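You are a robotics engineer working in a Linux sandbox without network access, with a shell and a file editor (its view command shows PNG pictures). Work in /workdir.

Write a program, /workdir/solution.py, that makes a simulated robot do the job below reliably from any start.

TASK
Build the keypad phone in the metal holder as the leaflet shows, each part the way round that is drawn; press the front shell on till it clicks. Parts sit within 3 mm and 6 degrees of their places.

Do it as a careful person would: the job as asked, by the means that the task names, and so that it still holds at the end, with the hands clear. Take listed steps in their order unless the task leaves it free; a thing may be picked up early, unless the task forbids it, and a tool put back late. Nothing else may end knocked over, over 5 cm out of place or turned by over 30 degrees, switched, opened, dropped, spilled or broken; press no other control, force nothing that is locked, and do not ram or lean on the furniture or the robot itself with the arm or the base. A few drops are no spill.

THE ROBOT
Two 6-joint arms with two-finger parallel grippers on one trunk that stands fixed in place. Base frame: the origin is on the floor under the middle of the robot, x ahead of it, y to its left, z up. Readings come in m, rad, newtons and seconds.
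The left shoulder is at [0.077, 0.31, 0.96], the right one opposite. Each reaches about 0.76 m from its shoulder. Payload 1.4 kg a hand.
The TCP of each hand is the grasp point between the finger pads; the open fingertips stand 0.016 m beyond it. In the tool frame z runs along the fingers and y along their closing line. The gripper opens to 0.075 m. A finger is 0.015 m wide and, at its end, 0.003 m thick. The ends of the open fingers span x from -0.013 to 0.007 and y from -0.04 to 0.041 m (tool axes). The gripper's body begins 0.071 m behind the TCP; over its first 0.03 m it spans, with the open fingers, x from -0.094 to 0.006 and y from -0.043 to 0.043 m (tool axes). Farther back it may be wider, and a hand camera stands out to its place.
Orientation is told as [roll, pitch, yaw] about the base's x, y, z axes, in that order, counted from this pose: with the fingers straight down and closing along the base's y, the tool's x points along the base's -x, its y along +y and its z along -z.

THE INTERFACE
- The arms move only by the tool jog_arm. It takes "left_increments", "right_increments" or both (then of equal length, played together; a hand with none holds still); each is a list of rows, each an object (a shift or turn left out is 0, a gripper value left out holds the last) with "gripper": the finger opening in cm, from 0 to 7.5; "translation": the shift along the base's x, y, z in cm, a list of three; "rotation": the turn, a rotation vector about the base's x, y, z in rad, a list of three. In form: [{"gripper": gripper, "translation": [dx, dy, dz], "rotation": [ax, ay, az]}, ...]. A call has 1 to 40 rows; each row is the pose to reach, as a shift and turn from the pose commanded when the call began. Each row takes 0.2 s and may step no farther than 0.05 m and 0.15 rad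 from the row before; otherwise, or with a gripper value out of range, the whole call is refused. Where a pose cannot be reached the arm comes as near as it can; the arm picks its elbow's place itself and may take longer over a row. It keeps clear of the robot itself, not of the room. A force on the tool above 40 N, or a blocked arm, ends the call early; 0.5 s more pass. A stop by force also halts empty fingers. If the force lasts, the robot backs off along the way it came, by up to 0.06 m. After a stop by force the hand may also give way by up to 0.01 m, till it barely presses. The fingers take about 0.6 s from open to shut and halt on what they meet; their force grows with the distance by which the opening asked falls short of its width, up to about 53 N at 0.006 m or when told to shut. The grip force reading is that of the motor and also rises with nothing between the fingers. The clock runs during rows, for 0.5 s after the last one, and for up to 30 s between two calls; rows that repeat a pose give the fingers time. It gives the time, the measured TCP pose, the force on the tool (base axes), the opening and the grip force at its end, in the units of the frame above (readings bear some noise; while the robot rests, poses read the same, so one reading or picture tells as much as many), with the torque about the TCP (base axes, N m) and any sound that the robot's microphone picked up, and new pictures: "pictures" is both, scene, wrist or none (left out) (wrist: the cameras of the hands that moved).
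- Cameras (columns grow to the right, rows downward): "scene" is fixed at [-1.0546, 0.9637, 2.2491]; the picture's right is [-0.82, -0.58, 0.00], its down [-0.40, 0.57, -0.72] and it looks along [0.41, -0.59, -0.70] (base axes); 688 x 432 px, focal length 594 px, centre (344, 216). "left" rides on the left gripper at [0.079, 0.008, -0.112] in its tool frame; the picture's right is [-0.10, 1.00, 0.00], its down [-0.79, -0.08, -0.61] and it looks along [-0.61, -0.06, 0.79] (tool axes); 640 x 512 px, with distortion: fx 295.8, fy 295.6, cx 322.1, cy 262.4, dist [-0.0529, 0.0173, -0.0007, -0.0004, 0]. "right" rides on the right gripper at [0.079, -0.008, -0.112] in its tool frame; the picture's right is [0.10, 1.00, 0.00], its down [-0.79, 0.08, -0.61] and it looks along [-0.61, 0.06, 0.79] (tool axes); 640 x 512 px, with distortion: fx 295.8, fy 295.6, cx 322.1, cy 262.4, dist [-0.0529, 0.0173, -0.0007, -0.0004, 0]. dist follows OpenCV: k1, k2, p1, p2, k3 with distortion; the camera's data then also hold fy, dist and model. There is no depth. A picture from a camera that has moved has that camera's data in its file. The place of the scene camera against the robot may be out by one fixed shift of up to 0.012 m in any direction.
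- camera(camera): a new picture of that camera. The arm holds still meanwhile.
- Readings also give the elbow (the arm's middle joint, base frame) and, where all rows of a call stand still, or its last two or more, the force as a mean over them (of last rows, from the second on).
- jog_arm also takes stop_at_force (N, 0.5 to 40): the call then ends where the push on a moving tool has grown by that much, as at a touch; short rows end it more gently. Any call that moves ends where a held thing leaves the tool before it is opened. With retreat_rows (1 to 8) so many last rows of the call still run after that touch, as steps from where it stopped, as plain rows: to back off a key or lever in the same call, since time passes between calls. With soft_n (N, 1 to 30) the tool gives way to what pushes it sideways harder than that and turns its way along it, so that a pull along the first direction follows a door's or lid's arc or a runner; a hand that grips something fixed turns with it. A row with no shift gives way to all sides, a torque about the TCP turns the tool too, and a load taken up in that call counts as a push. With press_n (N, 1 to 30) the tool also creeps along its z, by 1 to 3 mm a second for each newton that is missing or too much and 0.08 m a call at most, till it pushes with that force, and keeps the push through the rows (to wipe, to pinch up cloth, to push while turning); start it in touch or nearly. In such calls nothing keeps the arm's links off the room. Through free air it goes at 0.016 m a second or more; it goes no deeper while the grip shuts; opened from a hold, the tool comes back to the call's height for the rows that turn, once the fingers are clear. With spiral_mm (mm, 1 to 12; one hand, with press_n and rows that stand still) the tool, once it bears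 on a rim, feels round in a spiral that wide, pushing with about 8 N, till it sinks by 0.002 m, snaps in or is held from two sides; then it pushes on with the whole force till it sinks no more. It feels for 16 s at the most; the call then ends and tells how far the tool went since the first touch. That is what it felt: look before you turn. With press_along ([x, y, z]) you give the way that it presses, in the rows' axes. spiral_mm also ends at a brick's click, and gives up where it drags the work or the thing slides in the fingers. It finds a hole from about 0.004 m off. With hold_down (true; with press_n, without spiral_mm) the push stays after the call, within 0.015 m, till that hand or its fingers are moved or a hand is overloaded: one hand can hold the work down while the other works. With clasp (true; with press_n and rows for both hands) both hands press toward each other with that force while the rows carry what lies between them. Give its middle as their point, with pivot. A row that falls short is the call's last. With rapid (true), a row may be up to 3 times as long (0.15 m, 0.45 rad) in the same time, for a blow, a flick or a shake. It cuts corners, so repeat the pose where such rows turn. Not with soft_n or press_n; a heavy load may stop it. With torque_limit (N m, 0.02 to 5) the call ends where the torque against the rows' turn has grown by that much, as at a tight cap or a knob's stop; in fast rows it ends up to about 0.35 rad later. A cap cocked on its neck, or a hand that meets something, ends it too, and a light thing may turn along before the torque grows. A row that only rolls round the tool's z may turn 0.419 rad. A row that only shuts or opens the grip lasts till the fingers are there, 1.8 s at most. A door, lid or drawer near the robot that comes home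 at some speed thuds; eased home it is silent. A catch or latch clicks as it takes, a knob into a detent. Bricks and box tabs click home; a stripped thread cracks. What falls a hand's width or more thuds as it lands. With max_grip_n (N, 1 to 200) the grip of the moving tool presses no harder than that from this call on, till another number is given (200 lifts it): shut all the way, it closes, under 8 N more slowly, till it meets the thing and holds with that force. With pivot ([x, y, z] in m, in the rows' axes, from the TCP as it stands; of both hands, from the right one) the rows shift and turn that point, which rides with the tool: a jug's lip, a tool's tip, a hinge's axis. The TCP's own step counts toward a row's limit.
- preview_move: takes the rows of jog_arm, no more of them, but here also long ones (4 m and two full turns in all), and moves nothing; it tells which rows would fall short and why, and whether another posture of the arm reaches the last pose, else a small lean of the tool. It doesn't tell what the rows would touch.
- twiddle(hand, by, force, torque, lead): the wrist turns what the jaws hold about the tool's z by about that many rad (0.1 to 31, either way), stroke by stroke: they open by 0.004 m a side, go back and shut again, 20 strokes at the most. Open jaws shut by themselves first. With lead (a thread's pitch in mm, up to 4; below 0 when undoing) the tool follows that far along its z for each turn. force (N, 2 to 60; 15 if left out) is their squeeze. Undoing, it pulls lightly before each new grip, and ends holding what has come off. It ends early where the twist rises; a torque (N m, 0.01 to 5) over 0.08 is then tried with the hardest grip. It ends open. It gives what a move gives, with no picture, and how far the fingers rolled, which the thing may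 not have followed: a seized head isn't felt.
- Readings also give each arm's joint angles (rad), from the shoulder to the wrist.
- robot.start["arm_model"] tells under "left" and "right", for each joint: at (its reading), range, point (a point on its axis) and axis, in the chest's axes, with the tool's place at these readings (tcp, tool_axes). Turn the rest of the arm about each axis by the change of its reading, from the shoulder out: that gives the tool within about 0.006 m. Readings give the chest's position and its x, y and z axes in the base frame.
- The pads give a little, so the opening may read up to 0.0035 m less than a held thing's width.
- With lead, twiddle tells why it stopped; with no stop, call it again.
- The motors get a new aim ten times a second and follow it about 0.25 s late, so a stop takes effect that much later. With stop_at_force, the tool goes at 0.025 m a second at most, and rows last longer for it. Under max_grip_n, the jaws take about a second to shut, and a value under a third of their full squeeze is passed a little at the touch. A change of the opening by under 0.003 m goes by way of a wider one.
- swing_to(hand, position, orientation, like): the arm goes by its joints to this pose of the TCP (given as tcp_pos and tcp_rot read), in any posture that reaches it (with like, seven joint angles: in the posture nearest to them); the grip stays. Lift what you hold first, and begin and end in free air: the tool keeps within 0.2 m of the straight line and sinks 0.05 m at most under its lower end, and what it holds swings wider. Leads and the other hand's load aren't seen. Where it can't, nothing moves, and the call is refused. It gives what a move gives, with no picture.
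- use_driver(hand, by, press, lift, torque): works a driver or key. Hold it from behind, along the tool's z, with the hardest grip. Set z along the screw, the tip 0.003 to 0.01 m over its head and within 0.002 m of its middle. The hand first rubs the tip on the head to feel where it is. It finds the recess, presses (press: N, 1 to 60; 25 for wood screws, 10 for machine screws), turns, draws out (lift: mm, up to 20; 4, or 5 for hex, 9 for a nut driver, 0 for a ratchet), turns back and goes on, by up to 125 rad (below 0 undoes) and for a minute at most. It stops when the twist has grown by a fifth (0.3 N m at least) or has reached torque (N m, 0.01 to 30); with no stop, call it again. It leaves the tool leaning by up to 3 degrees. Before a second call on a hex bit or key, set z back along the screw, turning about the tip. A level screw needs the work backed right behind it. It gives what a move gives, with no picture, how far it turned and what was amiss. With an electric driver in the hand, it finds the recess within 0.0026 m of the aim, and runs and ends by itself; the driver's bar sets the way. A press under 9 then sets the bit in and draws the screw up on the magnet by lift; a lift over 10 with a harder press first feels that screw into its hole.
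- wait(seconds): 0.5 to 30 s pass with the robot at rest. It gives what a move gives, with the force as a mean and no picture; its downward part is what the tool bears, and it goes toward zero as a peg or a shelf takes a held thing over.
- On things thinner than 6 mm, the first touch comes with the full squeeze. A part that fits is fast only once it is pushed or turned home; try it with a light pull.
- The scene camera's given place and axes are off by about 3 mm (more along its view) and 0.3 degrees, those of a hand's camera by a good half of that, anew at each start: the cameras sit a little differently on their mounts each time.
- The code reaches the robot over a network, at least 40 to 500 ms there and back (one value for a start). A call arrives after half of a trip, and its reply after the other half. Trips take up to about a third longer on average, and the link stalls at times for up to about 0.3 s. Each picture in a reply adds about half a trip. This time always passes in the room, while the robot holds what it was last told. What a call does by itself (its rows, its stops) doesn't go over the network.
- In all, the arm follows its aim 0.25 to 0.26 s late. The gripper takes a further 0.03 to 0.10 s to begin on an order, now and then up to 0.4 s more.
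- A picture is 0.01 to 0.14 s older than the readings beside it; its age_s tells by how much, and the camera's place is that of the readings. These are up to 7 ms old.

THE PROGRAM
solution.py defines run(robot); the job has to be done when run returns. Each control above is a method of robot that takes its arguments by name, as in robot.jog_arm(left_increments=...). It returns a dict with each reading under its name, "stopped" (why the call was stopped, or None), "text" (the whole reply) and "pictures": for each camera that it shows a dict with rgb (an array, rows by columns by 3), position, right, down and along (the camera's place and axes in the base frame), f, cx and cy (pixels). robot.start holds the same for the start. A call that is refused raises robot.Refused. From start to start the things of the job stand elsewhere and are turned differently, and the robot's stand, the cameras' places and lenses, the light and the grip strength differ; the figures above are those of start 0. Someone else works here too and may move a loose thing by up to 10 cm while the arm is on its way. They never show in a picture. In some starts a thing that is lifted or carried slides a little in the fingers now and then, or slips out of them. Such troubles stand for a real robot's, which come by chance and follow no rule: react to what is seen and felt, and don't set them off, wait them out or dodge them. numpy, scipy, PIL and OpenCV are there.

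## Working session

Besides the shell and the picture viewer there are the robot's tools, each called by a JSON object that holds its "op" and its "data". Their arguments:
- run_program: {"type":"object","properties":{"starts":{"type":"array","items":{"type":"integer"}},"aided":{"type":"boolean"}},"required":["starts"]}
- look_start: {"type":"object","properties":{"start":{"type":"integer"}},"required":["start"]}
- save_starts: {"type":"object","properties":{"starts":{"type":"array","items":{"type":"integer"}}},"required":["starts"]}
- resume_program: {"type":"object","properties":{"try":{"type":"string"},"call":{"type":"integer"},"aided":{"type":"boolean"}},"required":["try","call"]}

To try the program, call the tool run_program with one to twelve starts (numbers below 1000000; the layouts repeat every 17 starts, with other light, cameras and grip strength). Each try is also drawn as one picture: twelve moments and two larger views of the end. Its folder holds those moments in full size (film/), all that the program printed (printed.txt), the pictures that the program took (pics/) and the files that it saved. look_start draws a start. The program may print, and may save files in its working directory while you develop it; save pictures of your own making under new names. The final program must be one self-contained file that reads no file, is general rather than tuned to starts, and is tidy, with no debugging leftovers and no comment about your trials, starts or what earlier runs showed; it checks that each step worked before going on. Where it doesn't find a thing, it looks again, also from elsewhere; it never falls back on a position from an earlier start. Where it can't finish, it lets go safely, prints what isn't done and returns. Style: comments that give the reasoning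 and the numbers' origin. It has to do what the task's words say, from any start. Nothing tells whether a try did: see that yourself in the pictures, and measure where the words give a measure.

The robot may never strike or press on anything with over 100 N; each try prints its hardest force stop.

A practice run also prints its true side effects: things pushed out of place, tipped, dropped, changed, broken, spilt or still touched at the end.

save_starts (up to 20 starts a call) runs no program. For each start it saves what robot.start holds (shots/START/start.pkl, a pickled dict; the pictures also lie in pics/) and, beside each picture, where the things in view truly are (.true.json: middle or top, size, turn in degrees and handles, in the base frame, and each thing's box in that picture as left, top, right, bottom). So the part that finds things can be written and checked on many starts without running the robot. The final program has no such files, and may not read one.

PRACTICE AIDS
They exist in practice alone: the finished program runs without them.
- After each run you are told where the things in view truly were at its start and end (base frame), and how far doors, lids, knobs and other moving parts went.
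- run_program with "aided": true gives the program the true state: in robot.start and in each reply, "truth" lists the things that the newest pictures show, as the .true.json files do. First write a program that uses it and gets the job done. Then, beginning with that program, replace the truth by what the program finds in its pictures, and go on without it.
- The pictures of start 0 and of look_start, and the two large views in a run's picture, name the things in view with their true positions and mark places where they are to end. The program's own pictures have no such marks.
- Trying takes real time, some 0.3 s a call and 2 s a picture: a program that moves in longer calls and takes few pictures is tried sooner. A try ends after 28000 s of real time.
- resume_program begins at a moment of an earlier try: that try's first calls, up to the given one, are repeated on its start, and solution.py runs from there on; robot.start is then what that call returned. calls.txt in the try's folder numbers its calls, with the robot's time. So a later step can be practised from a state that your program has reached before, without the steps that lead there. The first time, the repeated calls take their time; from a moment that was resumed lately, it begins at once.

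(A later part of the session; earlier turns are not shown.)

```bash
cd /workdir; for f in x_peel x_peel2 x_pull x_tap x_two; do echo "=== $f"; cat dev/$f.py; done
```

```text
=== x_peel

GRIP_FORCE = 200
_adv = Job.advance
def advance(self, part):
    under = self.lying_under(part)
    rel = inv(self.world.pose(part)) @ self.world.pose(under)
    print('under at', rel[:3, 3].round(1), round(yaw_of(rel) / DEGREE))
    for g in part.grips:
        g.cost += 0.2 * abs(mapped(g.pose, FINGERTIP)[1] - rel[1, 3])
    _adv(self, part)
Job.advance = advance
def peel(self, part, under):
    arm, world = part.hand, self.world
    side = np.sign((inv(world.pose(part)) @ world.pose(under))[0, 3])
    edge = inv(arm.tool()[0]) @ world.pose(part) @ flat(side * part.shape.size[0] / 2)
    start, r0 = arm.command, arm.reading
    for a, b in itertools.pairwise(STAGES):
        arm.follow([raised(start @ edge @ motion([0, 0, 0, 0, side * roll * DEGREE, 0]) @ inv(edge), h) for roll, h in np.linspace(a, b, 5)[1:]], look=True)
        e = twist(inv(r0 @ edge) @ arm.reading @ edge)
        print(self.robot.n, b, arm.reply[arm.side + '_ft_force'], arm.reply[arm.side + '_wrist_torque'], round(arm.opening, 1), 'edge', e[:3].round(1), (e[3:] / DEGREE).round(1))
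    Job.withdraw = lambda s: None
    raise Failure('stop')
Job.peel = peel
LIMIT = 0
STAGES = [(0, 0), (0, -10), (5, -15), (10, -18), (15, -18), (20, -18), (20, 0), (20, 16), (0, 28)]
=== x_peel2

np.set_printoptions(precision=2, suppress=True, linewidth=200)
def peel(self, part, under):
    arm, world = part.hand, self.world
    rel = inv(world.pose(part)) @ world.pose(under); print('under at', rel[:3, 3].round(1), round(yaw_of(rel) / DEGREE), 'tip at', mapped(inv(part.estimate.value), FINGERTIP))
    side = np.sign(rel[0, 3])
    edge = inv(arm.tool()[0]) @ world.pose(part) @ flat(side * part.shape.size[0] / 2)
    arm.follow([arm.command] * 4, 0, max_grip_n=200)
    start, r0 = arm.command, arm.reading
    for a, b in itertools.pairwise(STAGES):
        arm.follow([raised(start @ edge @ motion([0, 0, 0, 0, side * roll * DEGREE, 0]) @ inv(edge), h) for roll, h in np.linspace(a, b, 5)[1:]], look=True)
        e = twist(inv(r0 @ edge) @ arm.reading @ edge)
        print(f"{self.robot.n} {b} {arm.reply[arm.side + '_ft_force']} {arm.reply[arm.side + '_wrist_torque']} {arm.opening:.1f} edge {e[:3].round(1)} {(e[3:] / DEGREE).round(1)}")
    Job.withdraw = lambda s: None
    raise Failure('stop')
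Job.peel = peel
LIMIT = 0
STAGES = [(0, 0), (0, -10), (5, -16), (10, -22), (14, -28), (18, -32), (22, -34), (26, -34), (20, 0), (20, 16), (0, 28)]
=== x_pull

def _pull(self, front):
    move = self.planner.plan(front, self.lying(front))
    self.pick(front, move)
    print('lifted', move.arm.reply['right_ft_force'])
    self.withdraw = lambda: None
Job.snap = _pull
=== x_tap

np.set_printoptions(precision=2, suppress=True, linewidth=200)
def setup(robot):
    job = restore(Job(robot)); w = job.world
    P = {p.name: p for p in job.parts}
    rear, board = P['rear shell'], P['main board']
    return job, w, w.arms[0], w.arms[1], rear, board
def rel(job):
    w = job.world; P = {p.name: p for p in job.parts}
    r = inv(w.pose(P['main board'])) @ w.pose(P['rear shell'])
    return f'shell in board {r[:3,3]} yaw {yaw_of(r)/DEGREE:.1f} normal {r[:2,2]/DEGREE} fits {[round(P[n].fit.share,2) if P[n].fit else None for n in ("rear shell","main board")]}'
def tips_at(x, y, z, yaw, lean, roll=0.0):
    """tool pose with the middle of the pads' ends (tool x = 2) at the point"""
    pose = flat(yaw=yaw * DEGREE) @ motion([0, 0, 0, roll * DEGREE, 0, 0]) @ hand_pose(0, 0, 0, 0, lean * DEGREE)
    tip = mapped(pose, FINGERTIP); mid = mapped(pose, np.array([2.0, 0, 17.3]))
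    return flat(x - mid[0], y - mid[1], z - tip[2]) @ pose
def settle(job, arm, thing, local, opening, heights=(45, 14, 7), tol=(1.3, 1.0, 0.5)):
    w = job.world
    for h in heights: job.go(arm, raised(w.pose(thing) @ local, h), opening)
    for k in range(7):
        job.go(arm, w.pose(thing) @ local, opening)
        miss = twist(inv(w.pose(thing) @ local) @ arm.tool()[0])[:3]
        if (np.abs(miss) < np.array(tol) * (1 + 0.15 * k)).all(): break
    print('settled', arm.side, k, miss)
def ft(arm): return f"{arm.side[0]} F {arm.reply[arm.side + '_ft_force']} T {arm.reply[arm.side + '_wrist_torque']} w {arm.opening:.1f} g {arm.reply[arm.side + '_finger_force']}"
def relook(job, arm, *parts):
    for p in parts: job.world.kalman.loosen(p.estimate, spread(1.5, 0.7, 2, 2))
    job.world.look(arm)
    for p in parts:
        if not p.fit: job.world.track(p, MOVED)
def shell_grip(job, rear, board, along, tip, lean=10):
    """arm, tool pose in the shell's axes"""
    w = job.world; best = None
    for arm in w.arms:
        for yaw in (90, -90):
            local = tips_at(0, along, tip, yaw, lean)
            j = arm.chain.inverse(raised(w.pose(rear) @ local, 20))
            if arm.chain.slack(j) > 0.15 and job.is_clear(arm, w.pose(rear) @ local):
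                score = min(j[2], 1.3) + min(arm.chain.slack(j), 0.6)
                if best is None or score > best[0]: best = score, arm, local
    return best[1:]
def _run(robot):
    job, w, L, R, rear, board = setup(robot)
    job.find(board, w.pose(rear)[:3, 3]); print(rel(job))
    over = inv(w.pose(rear)) @ w.pose(board)
    spots = [np.array([0, y, 1.25]) for y in (-30, 25)]
    spot = max(spots, key=lambda p: abs(mapped(over, p)[0]))
    print('spot in shell', mapped(over, spot))
    arm, goal = job.reach(mapped(w.pose(board), spot), FINGERTIP)
    hold = inv(w.pose(board)) @ goal
    for h in (40, 10, 4): job.go(arm, raised(w.pose(board) @ hold, h), 0); print(robot.n, rel(job))
    for depth in DEPTHS:
        miss = mapped(inv(w.pose(board)) @ arm.tool()[0], FINGERTIP) - spot
        arm.sink(miss[2] + depth); relook(job, arm, rear, board); print(robot.n, 'tap', depth, miss, ft(arm), rel(job))
        job.go(arm, raised(w.pose(board) @ hold, 4), 0)
    job.view(w.pose(rear)[:3, 3], 45, arm); relook(job, arm, rear, board); print(robot.n, rel(job))
DEPTHS = (2, 6)
=== x_two
def both(job, rows, look=True):
    L, R = job.world.arms
    reply = job.robot.jog_arm(left_increments=[L.row(p) for p in rows[L]], right_increments=[R.row(p) for p in rows[R]], pictures='wrist')
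    for arm in (L, R):
        arm.reply, arm.command, arm.reading = reply, rows[arm][-1], arm.read(reply); arm.opening = 1000 * reply[arm.side + '_grip_width']
    if reply['stopped'] or 'out of reach' in reply['text']: print(reply['text'][:300]); raise Failure('stop')
def _run(robot):
    job, w, L, R, rear, board = setup(robot)
    job.find(board, w.pose(rear)[:3, 3]); print(rel(job))
    over = inv(w.pose(board)) @ w.pose(rear); under = inv(over)
    side = np.sign(over[0, 3])          # the side of the board on which the shell sticks out
    A, B = R, L
    local = min((motion([0, 0, 0, 0, -side * ROLL_A * DEGREE, 0]) @ tips_at(0, GRIP_Y, -4, yaw, LEAN_A) for yaw in (90, -90)), key=lambda l: abs(A.chain.heading(w.pose(board) @ l)[1]))
    print('A clear', job.is_clear(A, w.pose(board) @ local))
    settle(job, A, board, local, 50)
    A.grip(0, max_grip_n=200)
    w.hand_over(board, A); w.centre(board, local)
    A.follow([A.command] * 2, look=True, wobble=0); relook(job, A, rear); print('gripped', ft(A), rel(job))
    job.make_way = lambda arm: None
    end = -np.sign(under[1, 3])
    for lean in (42,):
        hold = tips_at(0, end * ALONG, TIP, -90 * end, lean)
        goal = w.pose(rear) @ hold
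        ok = B.chain.slack(B.chain.inverse(goal)) > 0.1 and B.is_clear(raised(goal, -35))  or lean == 42
        print('B clear', lean, ok, round(B.chain.heading(goal)[1] / DEGREE))
        if ok: break
    else: return
    job.go(B, raised(flat(0, 50, 0) @ goal, 30), 61); job.go(B, raised(flat(0, 32, 0) @ goal, 20), 61); job.go(B, raised(flat(0, 15, 0) @ goal, 15), 61)
    settle(job, B, rear, hold, 61, heights=(10,))
    B.grip(0, max_grip_n=200); print('B', ft(B), 'n', robot.n)
    pivot = w.pose(board) @ flat(side * 20.35, over[1, 3], 1)
    pa = inv(A.tool()[0]) @ pivot; sa, sb, ra, rb = A.command, B.command, A.reading, B.reading
    def poses(roll, ha, hb):
        return raised(sa @ pa @ motion([0, 0, 0, 0, -side * roll * DEGREE, 0]) @ inv(pa), ha), raised(sb, hb)
    for a, b in itertools.pairwise(STAGES):
        rows = [poses(*s) for s in np.linspace(a, b, 6)[1:]]
        both(job, {A: [r[0] for r in rows], B: [r[1] for r in rows]})
        e = twist(inv(ra @ pa) @ A.reading @ pa)
        print(robot.n, b, ft(A), 'edge', e[:3].round(1), (e[3:] / DEGREE).round(1), '\n    ', ft(B), (B.reading - rb)[:3, 3].round(1))
GRIP_Y, LEAN_A, ALONG, TIP = -25, 10, 54, 4
STAGES = [(0, 0, 0), (0, 20, 20), (8, 26, 20), (16, 32, 18), (24, 36, 16), (32, 40, 14), (40, 44, 12), (20, 30, 20)]
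ROLL_A = 5
```

```bash
cd /workdir; cat src/a_geometry.py src/b_shapes.py
```

```text
"""Assemble the keypad phone in its holder.

The arms are read to a few millimetres and degrees, but the pockets leave 0.3 mm
of play and about 1 mm of chamfer. So every part is steered by sight: edge models
of all things are fitted to the hand cameras' pictures, one Kalman filter holds
the things' poses together with the arms' errors, and each approach is repeated
until the picture shows that it is right. Lengths are in mm, angles in rad.
"""
import contextlib
import functools
import itertools
import math

import cv2
import numpy as np
from scipy.spatial import ConvexHull
from scipy.spatial.transform import Rotation

inv = np.linalg.inv
norm = np.linalg.norm
DEGREE = math.pi / 180


class Failure(Exception):
    """A step could not be done."""


# --------------------------------------------------------------------------
# Poses are 4 x 4 matrices. A small change of one is a twist (shift, turn) in
# its own axes.
# --------------------------------------------------------------------------

def motion(change):
    pose = np.eye(4)
    pose[:3, :3] = cv2.Rodrigues(np.array(change[3:], float))[0]
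    pose[:3, 3] = change[:3]
    return pose


def twist(pose):
    return np.r_[pose[:3, 3], Rotation.from_matrix(pose[:3, :3]).as_rotvec()]


def flat(x=0.0, y=0.0, z=0.0, yaw=0.0):
    return motion([x, y, z, 0, 0, yaw])


def yaw_of(pose):
    return math.atan2(pose[1, 0], pose[0, 0])


def tilt_of(pose):
    return math.acos(min(1.0, pose[2, 2]))


def levelled(pose):
    return flat(*pose[:3, 3], yaw_of(pose))


def raised(pose, height):
    return flat(z=height) @ pose


def mapped(pose, points):
    return points @ pose[:3, :3].T + pose[:3, 3]


def adjoint(pose):
    """Takes twists from the axes of the pose into the axes it is given in."""
    turn = pose[:3, :3]
    return np.block([[turn, np.cross(pose[:3, 3], turn.T).T], [np.zeros((3, 3)), turn]])


def spread(across, up, tilt, yaw):
    """Covariance of a pose from standard deviations in mm and degrees."""
    return np.diag(np.r_[across, across, up, np.array([tilt, tilt, yaw]) * DEGREE] ** 2)


def rectangle(x, y, width, length, radius=0.0):
    """Outline with rounded corners, anticlockwise from the lower right."""
    points = []
    for k, (sx, sy) in enumerate(((1, -1), (1, 1), (-1, 1), (-1, -1))):
        for angle in (np.linspace(0, 90, 5 if radius else 1) + 90 * (k - 1)) * DEGREE:
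            points.append((x + sx * (width / 2 - radius) + radius * math.cos(angle),
                           y + sy * (length / 2 - radius) + radius * math.sin(angle)))
    return np.array(points)


def circle(x, y, radius, sides):
    """Polygon whose sides touch the circle."""
    angles = np.arange(sides) * 2 * math.pi / sides
    return [x, y] + radius / math.cos(math.pi / sides) * np.c_[np.cos(angles), np.sin(angles)]


def convex(points):
    """A convex solid, as rows (normal, offset) that are negative inside."""
    return np.unique(ConvexHull(points).equations.round(6), axis=0)


def prism(outline, bottom, top):
    return convex([(*point, z) for point in outline for z in (bottom, top)])


def hidden(solids, eye, points, margin):
    """Which points lie behind one of the solids, grown by the margin."""
    result = np.zeros(len(points), bool)
    for solid in solids:
        closing = (points - eye) @ solid[:, :3].T
        closing[closing == 0] = 1e-9
        crossing = (margin - solid[:, 3] - solid[:, :3] @ eye) / closing
        enters = np.where(closing < 0, crossing, 0).max(1)
        leaves = np.where(closing > 0, crossing, 1).min(1)
        result |= enters < np.minimum(leaves, 1)
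    return result


# --------------------------------------------------------------------------
# The things. Sizes were measured in close pictures from many sides. Each has
# its origin in the middle of its underside, with y toward the phone's top.
# --------------------------------------------------------------------------

TABLE = 740.0            # heights in the base frame: the bench,
MAT = TABLE + 4          # the grey mats on it,
PLATE = TABLE + 10       # the holder's plate
STAND = MAT + 8          # and the narrow stands that the parts lie on

# An edge is known by the mix of log(R, G, B) that is greater on its inner side.
# Logarithms make this independent of brightness and colour cast.
CUES = {
    'red': (1, -1, 0), 'green': (-1, 1, 0), 'blue': (-1, 0, 1), 'yellow': (.5, .5, -1),
    'light': (.33, .33, .33), 'dark': (-.33, -.33, -.33), 'metal': (-1, -.5, 1.5),
    'mat': (-1, -.6, .8), 'navy': (-1, -.4, .7), 'lit red': (2, 0, 0), 'shaded red': (-2, 0, 0),
}
# Where a side wall faces the camera its foot is the edge that shows; where it
# faces away, its top. Printed marks show from everywhere.
MARK, TOP, FOOT = range(3)


class Shape:
    """Points along a thing's edges, and the solids that it fills."""

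    def __init__(self, width, length, height, turns=1, pitch=2.0, tint=None):
        self.size = np.array([width, length, height])
        self.is_small = tint is not None
        self.tint = tint         # of a small part's top around its mark: log(R / G) and log(G / B)
        self.turns = turns       # how many ways round it looks the same
        self.pitch = pitch
        self.rows, self.groups, self.solids, self.screens = [], [], [], []

    def line(self, start, end, outward, cue, kind, group):
        start, way = np.array(start, float), np.subtract(end, start)
        length = norm(way)
        if group not in self.groups:
            self.groups.append(group)
        count = max(1, round((length - 1) / self.pitch))
        inset = min(0.7, length / 2)         # corners are blurred
        for along in inset + (length - 2 * inset) * (np.arange(count) + 0.5) / count:
            self.rows.append(np.r_[start + way * along / length, way / length, outward,
                                   CUES[cue], kind, self.groups.index(group)])

    def ring(self, outline, z, cue, kind, group, hole=False, skip=None):
        for k, (a, b) in enumerate(zip(outline, np.roll(outline, -1, 0))):
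            if k != skip:
                outward = np.array([b[1] - a[1], a[0] - b[0], 0]) / norm(b - a)
                self.line((*a, z), (*b, z), -outward if hole else outward, cue, kind, group)

    def block(self, outline, bottom, top, cue, foot=True):
        self.ring(outline, top, cue, TOP, 'outline')
        if foot:
            self.ring(outline, bottom, cue, FOOT, 'outline')
        self.solids.append(prism(outline, bottom, top))

    def finish(self):
        rows = np.array(self.rows)
        self.points, self.tangents, self.outward, self.cues = np.split(rows[:, :12], 4, axis=1)
        self.kind, self.group = rows[:, 12:].T.astype(int)
        self.corners = np.c_[rectangle(0, 0, *self.size[:2]), np.zeros(4)]
        return self

    def facing(self, eye):
        """Which edge points the thing itself lets an eye see."""
        rays = eye - self.points
        front = (rays * self.outward).sum(1) > 0
        shown = (self.kind == MARK) | (front == (self.kind == FOOT))
        steep = rays[:, 2] > 0.2 * norm(rays, axis=1)
        return shown & steep & ~hidden(self.screens, eye, self.points, -0.25)


QUADRANTS = list(itertools.product((-1, 1), repeat=2))


def holder_shape():
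    shape = Shape(86, 158, 4)        # its origin lies in the top of the plate
    shape.block(rectangle(0, 0, 85.9, 158.1, 5), -10, 0, 'metal', foot=False)
    shape.ring(rectangle(0, -73.15, 52, 6), 0, 'yellow', MARK, 'strip')
    for sx, sy in QUADRANTS:
        shape.ring(circle(sx * 37.05, sy * 73.1, 3.5, 12), 0.3, 'dark', MARK, 'screws')
        shape.solids.append(prism(rectangle(sx * 28, sy * 56, 3, 14), 0, 4))
        shape.solids.append(prism(rectangle(sx * 18, sy * 63, 19, 3), 0, 4))
    return shape.finish()


def mat_shape(length, stands):
    """A mat with its stands (x, y, width, length); its y points away from the robot."""
    shape = Shape(170, length, 4, turns=2, pitch=6.0)
    for s in (-1, 1):
        x, y = s * 85, s * length / 2
        shape.line((x, 6 - length / 2, 3.75), (x, length / 2 - 6, 3.75), (s, 0, 0), 'mat', TOP, 'sides')
        shape.line((-79, y, 3.75), (79, y, 3.75), (0, s, 0), 'mat', TOP, 'ends')
    shape.solids = [prism(rectangle(0, 0, 170, length), 0, 3.75)]
    shape.solids += [prism(rectangle(*stand), 3.75, STAND - TABLE) for stand in stands]
    return shape.finish()


def rear_shape():
    shape = Shape(52, 122, 3.5)      # height of the rim; the corner posts stand higher
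    for s in (-1, 1):
        for z, kind, side, end in ((3.5, TOP, 46, 13), (0, FOOT, 56, 21)):
            shape.line((s * 26.15, -side, z), (s * 26.15, side, z), (s, 0, 0), 'red', kind, 'outline')
            shape.line((-end, s * 61.1, z), (end, s * 61.1, z), (0, s, 0), 'red', kind, 'outline')
        shape.line((s * 22.6, -46, 3.5), (s * 22.6, 46, 3.5), (-s, 0, 0), 'lit red', MARK, 'rim')
        shape.line((-13, s * 57.75, 3.5), (13, s * 57.75, 3.5), (0, -s, 0), 'lit red', MARK, 'rim')
    for pocket in ((0, 14.1, 24.6, 13.6), (-9.5, 32.1, 12.6, 12.6), (9.5, 32.1, 12.6, 12.6),
                   (0, 48.15, 16.6, 8.6)):
        shape.ring(rectangle(*pocket), 1.2, 'shaded red', FOOT, 'pockets', hole=True)
    shape.screens = [prism(rectangle(sx * 20, sy * 54, 10, 13), 3.5, 12) for sx, sy in QUADRANTS]
    shape.solids = shape.screens + [prism(rectangle(0, 0, 52, 122), 0, 3.7)]
    return shape.finish()


def front_shape():
    shape = Shape(52, 122, 12.8)
    shape.block(rectangle(0, 0, 51.9, 121.9, 4), 0, 12.8, 'red')
    shape.ring(rectangle(0, 22.15, 31.9, 34.8), 12.8, 'red', TOP, 'screen window', hole=True)
    shape.ring(rectangle(0, -29.1, 34.3, 44.2), 12.8, 'red', TOP, 'key window', hole=True)
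    shape.ring(rectangle(0, 49.45, 12.1, 1.9), 12.8, 'red', MARK, 'outline', hole=True)     # the slot
    return shape.finish()


def board_shape():
    shape = Shape(40.7, 110.6, 1.25)
    for z, kind in ((1.25, TOP), (0, FOOT)):     # the stretches that are free of guides
        for s in (-1, 1):
            for a, b in ((-42, -17), (8, 31)):
                shape.line((s * 20.35, a, z), (s * 20.35, b, z), (s, 0, 0), 'green', kind, 'outline')
            shape.line((s * 11, 55.3, z), (s * 19, 55.3, z), (0, 1, 0), 'green', kind, 'outline')
        shape.line((-7, -55.3, z), (7, -55.3, z), (0, -1, 0), 'green', kind, 'outline')
    shape.ring(rectangle(0, 21.1, 26.2, 30.25), 1.25, 'green', MARK, 'outline', hole=True)     # the shield
    for column, row in itertools.product((-1, 0, 1), range(6)):
        shape.ring(circle(10.9 * column, -9.36 - 7.51 * row, 2.2, 6), 1.25, 'red', MARK, 'dots')
    shape.solids = [prism(rectangle(0, 0, 40.7, 110.6), 0, 1.25),
                    prism(rectangle(0, 49.5, 16, 9), 1.25, 2.8)]
    return shape.finish()


def battery_shape():
    shape = Shape(36, 52, 6.7)
    shape.ring(rectangle(0, -2.7, 36.15, 47), 6.7, 'blue', TOP, 'outline', skip=1)
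    shape.ring(rectangle(0, 0, 36.15, 52.4), 0, 'blue', FOOT, 'outline')
    shape.line((-18, 20.8, 6.7), (18, 20.8, 6.7), (0, 1, 0), 'blue', MARK, 'strip')
    shape.ring(rectangle(0, 23.5, 36.15, 5.4), 6.7, 'light', MARK, 'strip', skip=3)
    for x in (4.03, 9.06, 14.09):
        shape.ring(rectangle(x, 23.6, 3.2, 3.5), 6.7, 'yellow', MARK, 'strip')
    shape.solids = [prism(rectangle(0, 0, 36, 52), 0, 6.7)]
    return shape.finish()


def display_shape():
    shape = Shape(34.7, 43, 4.5)
    shape.block(rectangle(0, 0, 34.7, 43), 0, 4.5, 'light', foot=False)
    shape.ring(rectangle(0, 2.45, 32, 35.5), 4.5, 'dark', MARK, 'screen')
    shape.ring(rectangle(0, -19.13, 22.1, 4.75), 4.5, 'yellow', MARK, 'flex')
    return shape.finish()


def keypad_shape():
    shape = Shape(36, 46, 4.2)       # height of the base; the keys stand on it
    shape.block(rectangle(0, 0, 36.05, 46.15, 2), 0, 4.2, 'light')
    for column, row in itertools.product((-1, 0, 1), range(4)):
        shape.ring(rectangle(10.93 * column, 7.52 * row - 18, 9.95, 6.4), 7.2, 'light', TOP, 'keys')
    shape.ring(rectangle(-10.55, 14.25, 10.85, 12.7), 7.2, 'green', MARK, 'green key')
    shape.ring(rectangle(10.55, 14.25, 10.85, 12.7), 7.2, 'red', MARK, 'red key')
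    shape.screens = [prism(rectangle(0, -0.45, 31.8, 41.5), 4.2, 7.2)]
    shape.solids += shape.screens
    return shape.finish()


def small_shape(size, radius, turns, tint, cue, marks, mark_cue):
    """Its edges are rounded, so its outline lies 0.2 mm within its size."""
    shape = Shape(*size, turns=turns, pitch=1.2, tint=tint)
    outline = rectangle(0, 0, size[0] - 0.4, size[1] - 0.4, radius)
    shape.ring(outline, size[2] - 0.2, cue, MARK, 'outline')     # it shows against a wall too
    shape.ring(outline, 0.2, cue, FOOT, 'outline')
    shape.solids = [prism(outline, 0.2, size[2] - 0.2)]
    for outline in marks:
        shape.ring(outline, size[2] + 0.1, mark_cue, MARK, 'mark')
    return shape.finish()


def speaker_shape():
    return small_shape((24, 13, 6.8), 2.5, 2, (0.05, 0.05), 'dark', [rectangle(0, 0, 18.7, 8.3, 4)], 'light')


def torch_shape():
    lamps = [rectangle(x, 0, 4.95, 4.95) for x in (-4, 4)]
    return small_shape((16.2, 8.3, 6.7), 0, 2, (0.1, 0.15), 'light', lamps, 'yellow')


def lens_shape():
    return small_shape((12, 12, 6.8), 0, 4, (0.4, 0.5), 'yellow', [rectangle(0, 0, 7.05, 7.05)], 'dark')


def motor_shape():
    shape = Shape(12, 12, 6.8, turns=4, tint=(0.05, 0.05))       # its side is a mirror and shows no edge
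    shape.ring(circle(0, 0, 5.7, 24), 6.6, 'light', MARK, 'outline')
    shape.ring(circle(0, 0, 3.5, 20), 6.9, 'navy', MARK, 'mark')
    shape.solids = [prism(circle(0, 0, 6, 12), 0, 6.8)]
    return shape.finish()


def earpiece_shape():
    return small_shape((14, 7, 4.8), 0, 2, (0.2, 0.6), 'yellow', [rectangle(0, 0, 9, 3.05)], 'dark')


# A finger is a blade. Its edge on the camera's side runs along the tool's z to
# this corner; its flat end is 13 mm wide and 2.7 mm thick, and from there it
# widens by 0.7 and thickens by 0.16 mm for each mm (fitted to its silhouette).
# It touches a floor 1.3 mm sooner than the silhouette says.
FINGERTIP = np.array([7.0, 0.0, 17.3])
FINGER_POINTS = np.array([(x, y, FINGERTIP[2] - back) for back in (0, 2, 4, 7, 11, 16, 24, 34)
                          for x in np.linspace(7, -6 - 0.7 * back, 8)
                          for y in (0, 2.7 + 0.16 * back)])


def fingers_shape(opening):
    shape = Shape(13, opening, 0, pitch=1.5)
    tip, back = (7, 0, 16), (7, 2.68, 16)
    bend, root, heel = (7.6, 7.12, -11.66), (8.13, 12.05, -25), (-6, 0, 16)
    for s in (-1, 1):
        for a, b, outward in ((tip, back, (0, 0, 1)), (back, bend, (0, s, 0)),
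                              (bend, root, (0, s, 0)), (tip, heel, (0, -s, 0))):
            ends = [(x, s * (opening / 2 + y), z) for x, y, z in (a, b)]
            shape.line(*ends, outward, 'dark', MARK, 'outline')
    return shape.finish()


# The beam that carries the arms hides what lies close to it from the hand's camera.
# Its front edge was triangulated from pictures that show it.
BEAM = [prism(rectangle(80, 0, 160, 760), TABLE, 858)]


def gripper_solids(opening):
    """What the fingers and their body hide from the hand's camera."""
    blade = [(7, 0, 16), (-6, 0, 16), (7, 3, 16), (-6, 3, 16)]
    blade += [(x, y, -71) for x in (9, -72) for y in (0, 27)]
    solids = [convex([(x, s * (opening / 2 + y), z) for x, y, z in blade]) for s in (-1, 1)]
    return solids + [convex(list(itertools.product((8, -100), (-62, 62), (-62, -110))))]
```

```bash
cd /workdir; sed -n 1,310p src/g_job.py
```

```text
# --------------------------------------------------------------------------
# The job.
# --------------------------------------------------------------------------

GRIP_FORCE = 15          # N; the parts weigh a few grams
MOVED = spread(4, 1.5, 3, 7)             # how far a thing that was nudged is sought around its place
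TIPPED = spread(2, 2, 18, 7)             # and a small part that may lean on its pocket's wall
PUSH = 4.0               # commanded beyond the seat; the arm gives about 1 mm for each newton
BAR = np.array([0, -1.0, 12.8])          # on the front shell, between its windows
SLID = np.diag([2.5, 0.3, 2.5, 0.03, 0.15, 0.03]) ** 2   # how a part can slide between the pads (tool axes)
SUNK = spread(0.3, 3, 0.8, 0.2)          # and its likeliest slide, straight down: a search that narrow is finer


class Setback(Failure):
    """A step went wrong in a way that another try can mend."""


def lay_out():
    """The holder, the mats, and the parts in the leaflet's order.

    A part is given by its shape, the part it sits in, the middle of its pocket
    there, the height of the pocket's guides, and its holds (see Part).
    """
    holder = Thing('holder', holder_shape(), PLATE, lying=(0.1, 0.05))
    rear = Part('rear shell', rear_shape(), holder, (0, 0, 0), 4,
                [(0.6,), (1.4,), (6, 53, 50, 12), (6, -53, 50, 12)], lying=(6, 10))
    board = Part('main board', board_shape(), rear, (0, 0, 9.1), 3.1, [(-3,), (0.3,)])
    battery = Part('battery', battery_shape(), rear, (0, -24.05, 1.2), 3, [(2.9,), (3.6,)])
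    torch = Part('torch', torch_shape(), rear, (0, 48.15, 1.2), 3, [(2.9,), (3.6,)])
    speaker = Part('loudspeaker', speaker_shape(), rear, (0, 14.1, 1.2), 3, [(2.9,), (3.6,)])
    motor = Part('motor', motor_shape(), rear, (9.5, 32.1, 1.2), 3, [(2.9,), (3.6,)])
    motor.seats = motor.seats[:1]        # nothing shows its way round, so it keeps the one it is laid out in
    lens = Part('rear camera', lens_shape(), rear, (-9.5, 32.1, 1.2), 3, [(2.9,), (3.6,)])
    earpiece = Part('earpiece', earpiece_shape(), board, (0, 49.5, 1.25), 2.7, [(2.3,), (1.6,)])
    display = Part('display', display_shape(), board, (0, 20.3, 1.25), 2, [(1.1,), (1.9,)])
    keypad = Part('keypad', keypad_shape(), board, (0, -29, 1.25), 2, [(1.1,), (1.9,)])
    front = Part('front shell', front_shape(), rear, (0, 0, 4), 9, [(6,), (8.6,)], height=MAT + 2, lying=(5, 4))
    # Each mat has a stand for each of its parts, at these places in the mat's own axes.
    mats = []
    for name, length, homes in (
            ('left mat', 270, {rear: (50, -65), battery: (-45, -90), speaker: (-45, -10), lens: (-45, 45),
                               motor: (-45, 100), torch: (40, 60)}),
            ('right mat', 290, {board: (-50, -80), display: (45, -100), earpiece: (45, -25), keypad: (45, 55),
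                                front: (-50, 75)})):
        stands = [(*home, *(0.7 * part.shape.size[[1, 0] if part in (speaker, torch) else [0, 1]]))
                  for part, home in homes.items() if part is not front]
        mats.append(Thing(name, mat_shape(length, stands)))
        for part, home in homes.items():
            part.home = mats[-1], flat(*home, (MAT if part is front else STAND) - TABLE)
    # Where one grip cannot turn a part far enough, it is laid down half way, across a stand or the holder.
    crosswise = [flat(yaw=side * angle * DEGREE) for side in (-1, 1) for angle in (90, 78, 102, 66, 114)]
    rear.rests = [(holder, turn) for turn in crosswise]
    for part, stand in ((battery, battery), (display, display), (front, board), (board, board), (keypad, keypad)):
        part.rests = [(stand.home[0], stand.home[1] @ turn) for turn in crosswise]
    eighths = [k * math.pi / 4 for k in range(8)]
    for part in (earpiece, display, keypad):     # the board's stand is free by then, and both arms reach it
        part.rests += [(board.home[0], board.home[1] @ flat(yaw=yaw)) for yaw in eighths]
    # The small parts first touch a flat top near their pockets: the battery, or the board's shield.
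    for part in (torch, speaker, motor, lens):
        part.pad = battery, (0, 8, 6.7)
    earpiece.pad = board, (0, 21, 1.25)
    for part in (torch, speaker, motor, lens, earpiece):
        part.rests += [(part.pad[0], flat(*part.pad[1], yaw)) for yaw in eighths]
    return holder, mats, [rear, battery, torch, speaker, motor, lens, board, earpiece, display, keypad, front]


class Job:
    def __init__(self, robot):
        self.robot = robot
        self.holder, self.mats, self.parts = lay_out()
        self.rear, self.motor, self.front = (self.parts[k] for k in (0, 4, -1))
        # Large things are sought first: they explain edges that small ones might be taken for.
        by_size = sorted(self.parts, key=lambda part: -norm(part.shape.size))
        self.world = World(robot, [self.holder] + by_size[:3] + self.mats + by_size[3:])
        self.busy = list(self.world.arms)        # the arms that are not parked
        self.hold = self.taken_from = None       # the last part's move, and where the part lay
        self.is_gauged = False                   # whether a touch has told how the part lies in the fingers
        self.unseen = 0                          # pictures in a row that did not show it there
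        self.caught = []                         # for each failed lift of the rear shell, what came up with it

    def park(self, arm):
        """Takes a hand out to its own side, where the other arm cannot meet it."""
        arm.go(hand_pose(280, -430 * arm.chain.mirror, 920), look=False)
        self.busy.remove(arm)

    def make_way(self, arm):
        for other in [other for other in self.busy if other is not arm]:
            self.park(other)

    def is_clear(self, arm, goal):
        self.make_way(arm)
        return arm.is_clear(goal)

    def go(self, arm, goal, opening=None):
        """Moves one arm, with the other out of its way, and looks."""
        self.make_way(arm)
        self.busy = [arm]
        arm.go(goal, opening)
        self.look(arm)
        self.note('go', twist(inv(arm.tool()[0]) @ goal)[:3] @ goal[:3, :3].T * -1)  #D

    def note(self, *words):  #D
        np.set_printoptions(precision=2, suppress=True, linewidth=200)  #D
        print(f'[{self.robot.n} {self.world.arm.reply["time"]:.0f}s {self.world.arm.side[0]}]', *words, '|', ' '.join(f'{t.name[:6]}:{t.fit.share:.2f}/{t.fit.cost:.0f}' for t in self.world.things if t.fit))  #D
#D
    def look(self, arm):
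        self.world.look(arm)
        if arm.opening > 8 and not any(part.hand is arm for part in self.parts):
            self.world.calibrate()

    # ---- finding ----

    def reach(self, point, tip, arm=None):
        """An arm and a pose, as upright as may be, that bring a point of the tool to a point in the room."""
        arms = [arm] if arm else sorted(self.world.arms, key=lambda arm: norm(point[:2] - arm.chain.points[0, :2]))
        for arm, lean in itertools.product(arms, LEANS):
            outward = point[:2] - arm.chain.points[0, :2]
            goal = hand_pose(*point, 0.6 * math.atan2(outward[1], outward[0]), lean) @ inv(flat(*tip))
            joints = arm.chain.inverse(arm.rough_reading(goal))
            if arm.chain.slack(joints) > 0.1 and joints[2] > 0.6 and self.is_clear(arm, goal):
                return arm, goal
        return None, None

    def view(self, point, distance, arm=None, ahead=0):
        """Looks at a point along the fingers, or with the hand so far ahead of it; False if no arm gets there."""
        arm, goal = self.reach(point, (ahead, 0, distance), arm)
        if arm:
            self.go(arm, goal, 75)
        return arm is not None

    def is_free(self, pose):
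        """Whether a thing that is sought can lie at a pose."""
        return not any(norm((self.world.pose(other) - pose)[:2, 3]) < 5 for other in self.parts
                       if other.known and other.fit and other.shape.is_small)

    def notice(self):
        """Seeks all that is still unknown in the newest picture."""
        for thing in self.world.things:
            if not thing.known and thing not in self.mats:
                self.world.seek(thing, self.is_free)
                if not thing.known: continue  #D
                self.note('found', thing.name, self.world.pose(thing)[:3, 3], round(yaw_of(self.world.pose(thing)) / DEGREE, 1), round(tilt_of(self.world.pose(thing)) / DEGREE, 1), thing.fit.shares)  #D
        for mat in self.mats:
            if not mat.known:
                self.place_mat(mat)

    def place_mat(self, mat):
        """A mat's few edges are easily mistaken, so it is placed by three or more parts on its stands."""
        poses = {part: self.world.pose(part) for part in self.parts if part.known and part.home[0] is mat}
        best, agreeing = None, []
        for a, b in itertools.combinations(poses, 2):
            way, plan = (complex(*change[:2, 3]) for change in (poses[b] - poses[a], b.home[1] - a.home[1]))
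            pose = flat(*poses[a][:2, 3], TABLE, np.angle(way / plan)) @ flat(*-a.home[1][:2, 3])
            on_stands = [part for part in poses if norm((pose @ part.home[1] - poses[part])[:2, 3]) < 8]
            if len(on_stands) > len(agreeing):
                best, agreeing = pose, on_stands
        if len(agreeing) > 2:
            self.world.kalman.reset(mat.estimate, best, spread(15, 0.1, 0.05, 10))
            mat.known = True
            for part in agreeing:
                place = part.home[1] @ flat(yaw=yaw_of(inv(best) @ poses[part]))
                self.world.pin(part, mat, place, spread(2, 50, 50, 50))
            self.note('found', mat.name, self.world.pose(mat)[:3, 3], round(yaw_of(self.world.pose(mat)) / DEGREE, 1), [p.name for p in agreeing])  #D

    def find(self, thing, around):
        """Looks over the bench, outward from a point, from high up and then from nearer."""
        grid = [np.array([x, y, STAND]) for x in (270, 380, 490, 590) for y in range(-280, 321, 150)]
        grid.sort(key=lambda point: norm(point - around))
        views = [(around, 130), (around, 65)] + [(point, 130) for point in grid[:4]]
        views += [(point, 65) for point in grid[:6]] + [(point, 110) for point in grid[4:]]
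        for point, distance in views:
            if not thing.known and self.view(point, distance):
                self.notice()
        if not thing.known:
            raise Failure(f'the {thing.name} is nowhere to be seen')

    def survey(self):
        """Each arm learns its errors at the holder, then looks over its mat."""
        self.find(self.holder, np.array([430, 30, STAND]))       # the search begins amid the arms' common reach
        for arm in sorted(self.world.arms, key=lambda arm: arm not in self.busy):
            for ahead, aside in ((0, 0), (-70, 140), (50, 140)):
                if self.view(self.world.pose(self.holder)[:3, 3] + [ahead, -aside * arm.chain.mirror, 0], 130, arm):
                    self.notice()
        for mat, aside in zip(self.mats, (170, -170)):       # they lie on either side of the holder
            with contextlib.suppress(Failure):
                self.find(mat, self.world.pose(self.holder)[:3, 3] + [0, aside, 0])
        for part in self.parts:
            mat, home = part.home
            if mat.known:
                stand = (self.world.pose(mat) @ home)[:3, 3]
                # Things get moved by 10 cm at most: what was found farther off is in doubt.
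                part.known &= part is self.rear or norm(self.world.pose(part)[:3, 3] - stand) < 130
                if not part.known and self.view(stand, 65):
                    self.notice()

    # ---- moving a part ----

    def lying(self, part):
        """A loose part's pose. A tilt within the fit's errors is taken for none."""
        pose = self.world.pose(part)
        return levelled(pose) if tilt_of(pose) < 3 * DEGREE else pose

    def confirm(self, part):
        """Makes sure that the newest picture shows a loose part where it is thought to be."""
        if not part.fit and not self.world.retrace(part, (MOVED, TIPPED) if part.shape.is_small else (MOVED,)):
            part.known = False
            self.notice()
            raise Setback(f'the {part.name} is not where it was')

    def holds(self, part):
        """The fingers shut all the way when a part slips out."""
        return part.hand is not None and part.hand.opening > 0.5 * min(part.shape.size[:2])

    def confirm_held(self, part):
        """Makes sure that the part is in the hand, and measures it anew if it has slid."""
        if not self.holds(part):
            raise Setback(f'the {part.name} has slipped out')
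        share = part.fit.share if part.fit and part.fit.cost < 14 else 0
        into_part = adjoint(inv(part.estimate.value))
        # It counts as slid only if it fits clearly better elsewhere.
        if share < 0.8 and self.world.retrace(part, (into_part @ SLID @ into_part.T, SUNK), max(0.62, share + 0.18)):
            self.is_gauged = False
            self.note('slid', twist(self.hold.grip.pose @ part.estimate.value), share)  #D
        self.unseen = 0 if part.fit else self.unseen + 1
        if not part.fit: self.note('unseen')  #D
        if self.unseen > 2:
            raise Setback(f'the {part.name} is not to be seen in the fingers')

    def pick(self, part, move):
        """Steers the open fingers down around a part, shuts them and lifts it."""
        arm, grip, world = move.arm, move.grip, self.world
        opening = min(75, grip.width + 2 * move.gaps[0])
        planned = self.lying(part)
        self.go(arm, raised(planned @ grip.pose, 50), max(opening, 40))
        self.confirm(part)
        mat, home = part.home
        if part is self.rear:
            self.notice()        # it may lie across another part
        elif part.shape.is_small and mat.known:
            # Pictures leave a small part's height in doubt by 2 mm; the stand under it does not.
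            offset = inv(world.pose(mat) @ home) @ world.pose(part)
            if norm(offset[:3, 3]) < 7 and offset[2, 3] > -4:
                self.note('stand', offset[:3, 3])  #D
                world.pin(part, mat, home @ flat(*offset[:2, 3], 0, yaw_of(offset)), spread(50, 0.1, 0.3, 50))
        if np.abs(mapped(planned, part.shape.corners) - mapped(self.lying(part), part.shape.corners)).max() > 8:
            raise Setback(f'the {part.name} has moved')

        def off_grip():
            """How far the fingertips are from the grip: along the pads, across them, and up."""
            goal = self.lying(part) @ grip.pose
            miss = mapped(arm.tool()[0], FINGERTIP) - mapped(goal, FINGERTIP)
            return np.abs(miss @ flat(yaw=yaw_of(goal))[:3, :3])

        def approach(height):
            self.go(arm, raised(self.lying(part) @ grip.pose, height), opening)
            self.confirm(part)
            return off_grip()

        hover = part.shape.size[2] - grip.tip + 3 + max(part.shape.size) / 2 * math.sin(tilt_of(self.lying(part)))
        approach(hover + 6)
        for _ in range(4):
            miss = approach(hover)
            self.note('hover', miss)  #D
            if miss[0] < 2.5 and miss[1] < 0.5 * move.gaps[0]:
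                break
        # Landings scatter by about 0.6 mm, so they are repeated; the limits ease a little each time.
        for attempt in range(9):
            miss = approach(0)
            self.note('down', miss)  #D
            if (miss < np.array([1.3, 1.0, 0.5]) * (1 + 0.15 * attempt)).all():
                arm.grip(0, max_grip_n=GRIP_FORCE)
                self.note('crept', off_grip())  #D
                # The arm may have crept up or down meanwhile; the shells and the board allow 1 mm more of that.
                if off_grip()[2] < 1.1 + 0.06 * attempt + (part.shape.size[0] > 40):
                    break
                arm.grip(opening)
                world.kalman.loosen(part.estimate, spread(1, 0.2, 1, 3))
        else:
            raise Setback(f'the fingers do not get down around the {part.name}')
        self.hold, self.taken_from, self.is_gauged, self.unseen = move, self.lying(part), False, 0
        world.hand_over(part, arm)
        part.lying = 6, 12       # from now on it may end up askew
        self.note('shut', round(arm.opening, 2), grip.width, arm.reply[arm.side + '_finger_force'])  #D
        if not grip.width - 4.5 < arm.opening < grip.width + 2.5:        # the pads give by up to 3.5 mm
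            self.release(part, 4)
            raise Setback(f'the fingers did not close on the {part.name}')
        world.centre(part, grip.pose)
        before = part.estimate.value  #D
        under = self.lying_under(part)
        arm.follow(arm.rise(22), look=True)
        self.look(arm)
        self.confirm_held(part)
        if under and not under.fit and not world.track(under, MOVED):
            under.known = False
            self.caught.append(under)
            raise Setback(f'the {under.name} has come up with the {part.name}')
        self.note('lifted', round(arm.opening, 2), twist(inv(grip.pose) @ inv(part.estimate.value)), twist(inv(before) @ part.estimate.value))  #D

    def lying_under(self, part):
        """Another part that this one lies across, or None. Only the rear shell is left lying about."""
        for other in self.parts if part is self.rear else ():
            if other.known and other is not part:
                points = mapped(inv(self.world.pose(part)) @ self.world.pose(other), other.shape.points)
                if (np.abs(points[:, :2]) < part.shape.size[:2] / 2).all(1).any():
                    return other
        return None

    def press(self, part, point, depth):
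        """Presses on a point of a part with the shut fingertips, and lifts them again."""
        world = self.world
```

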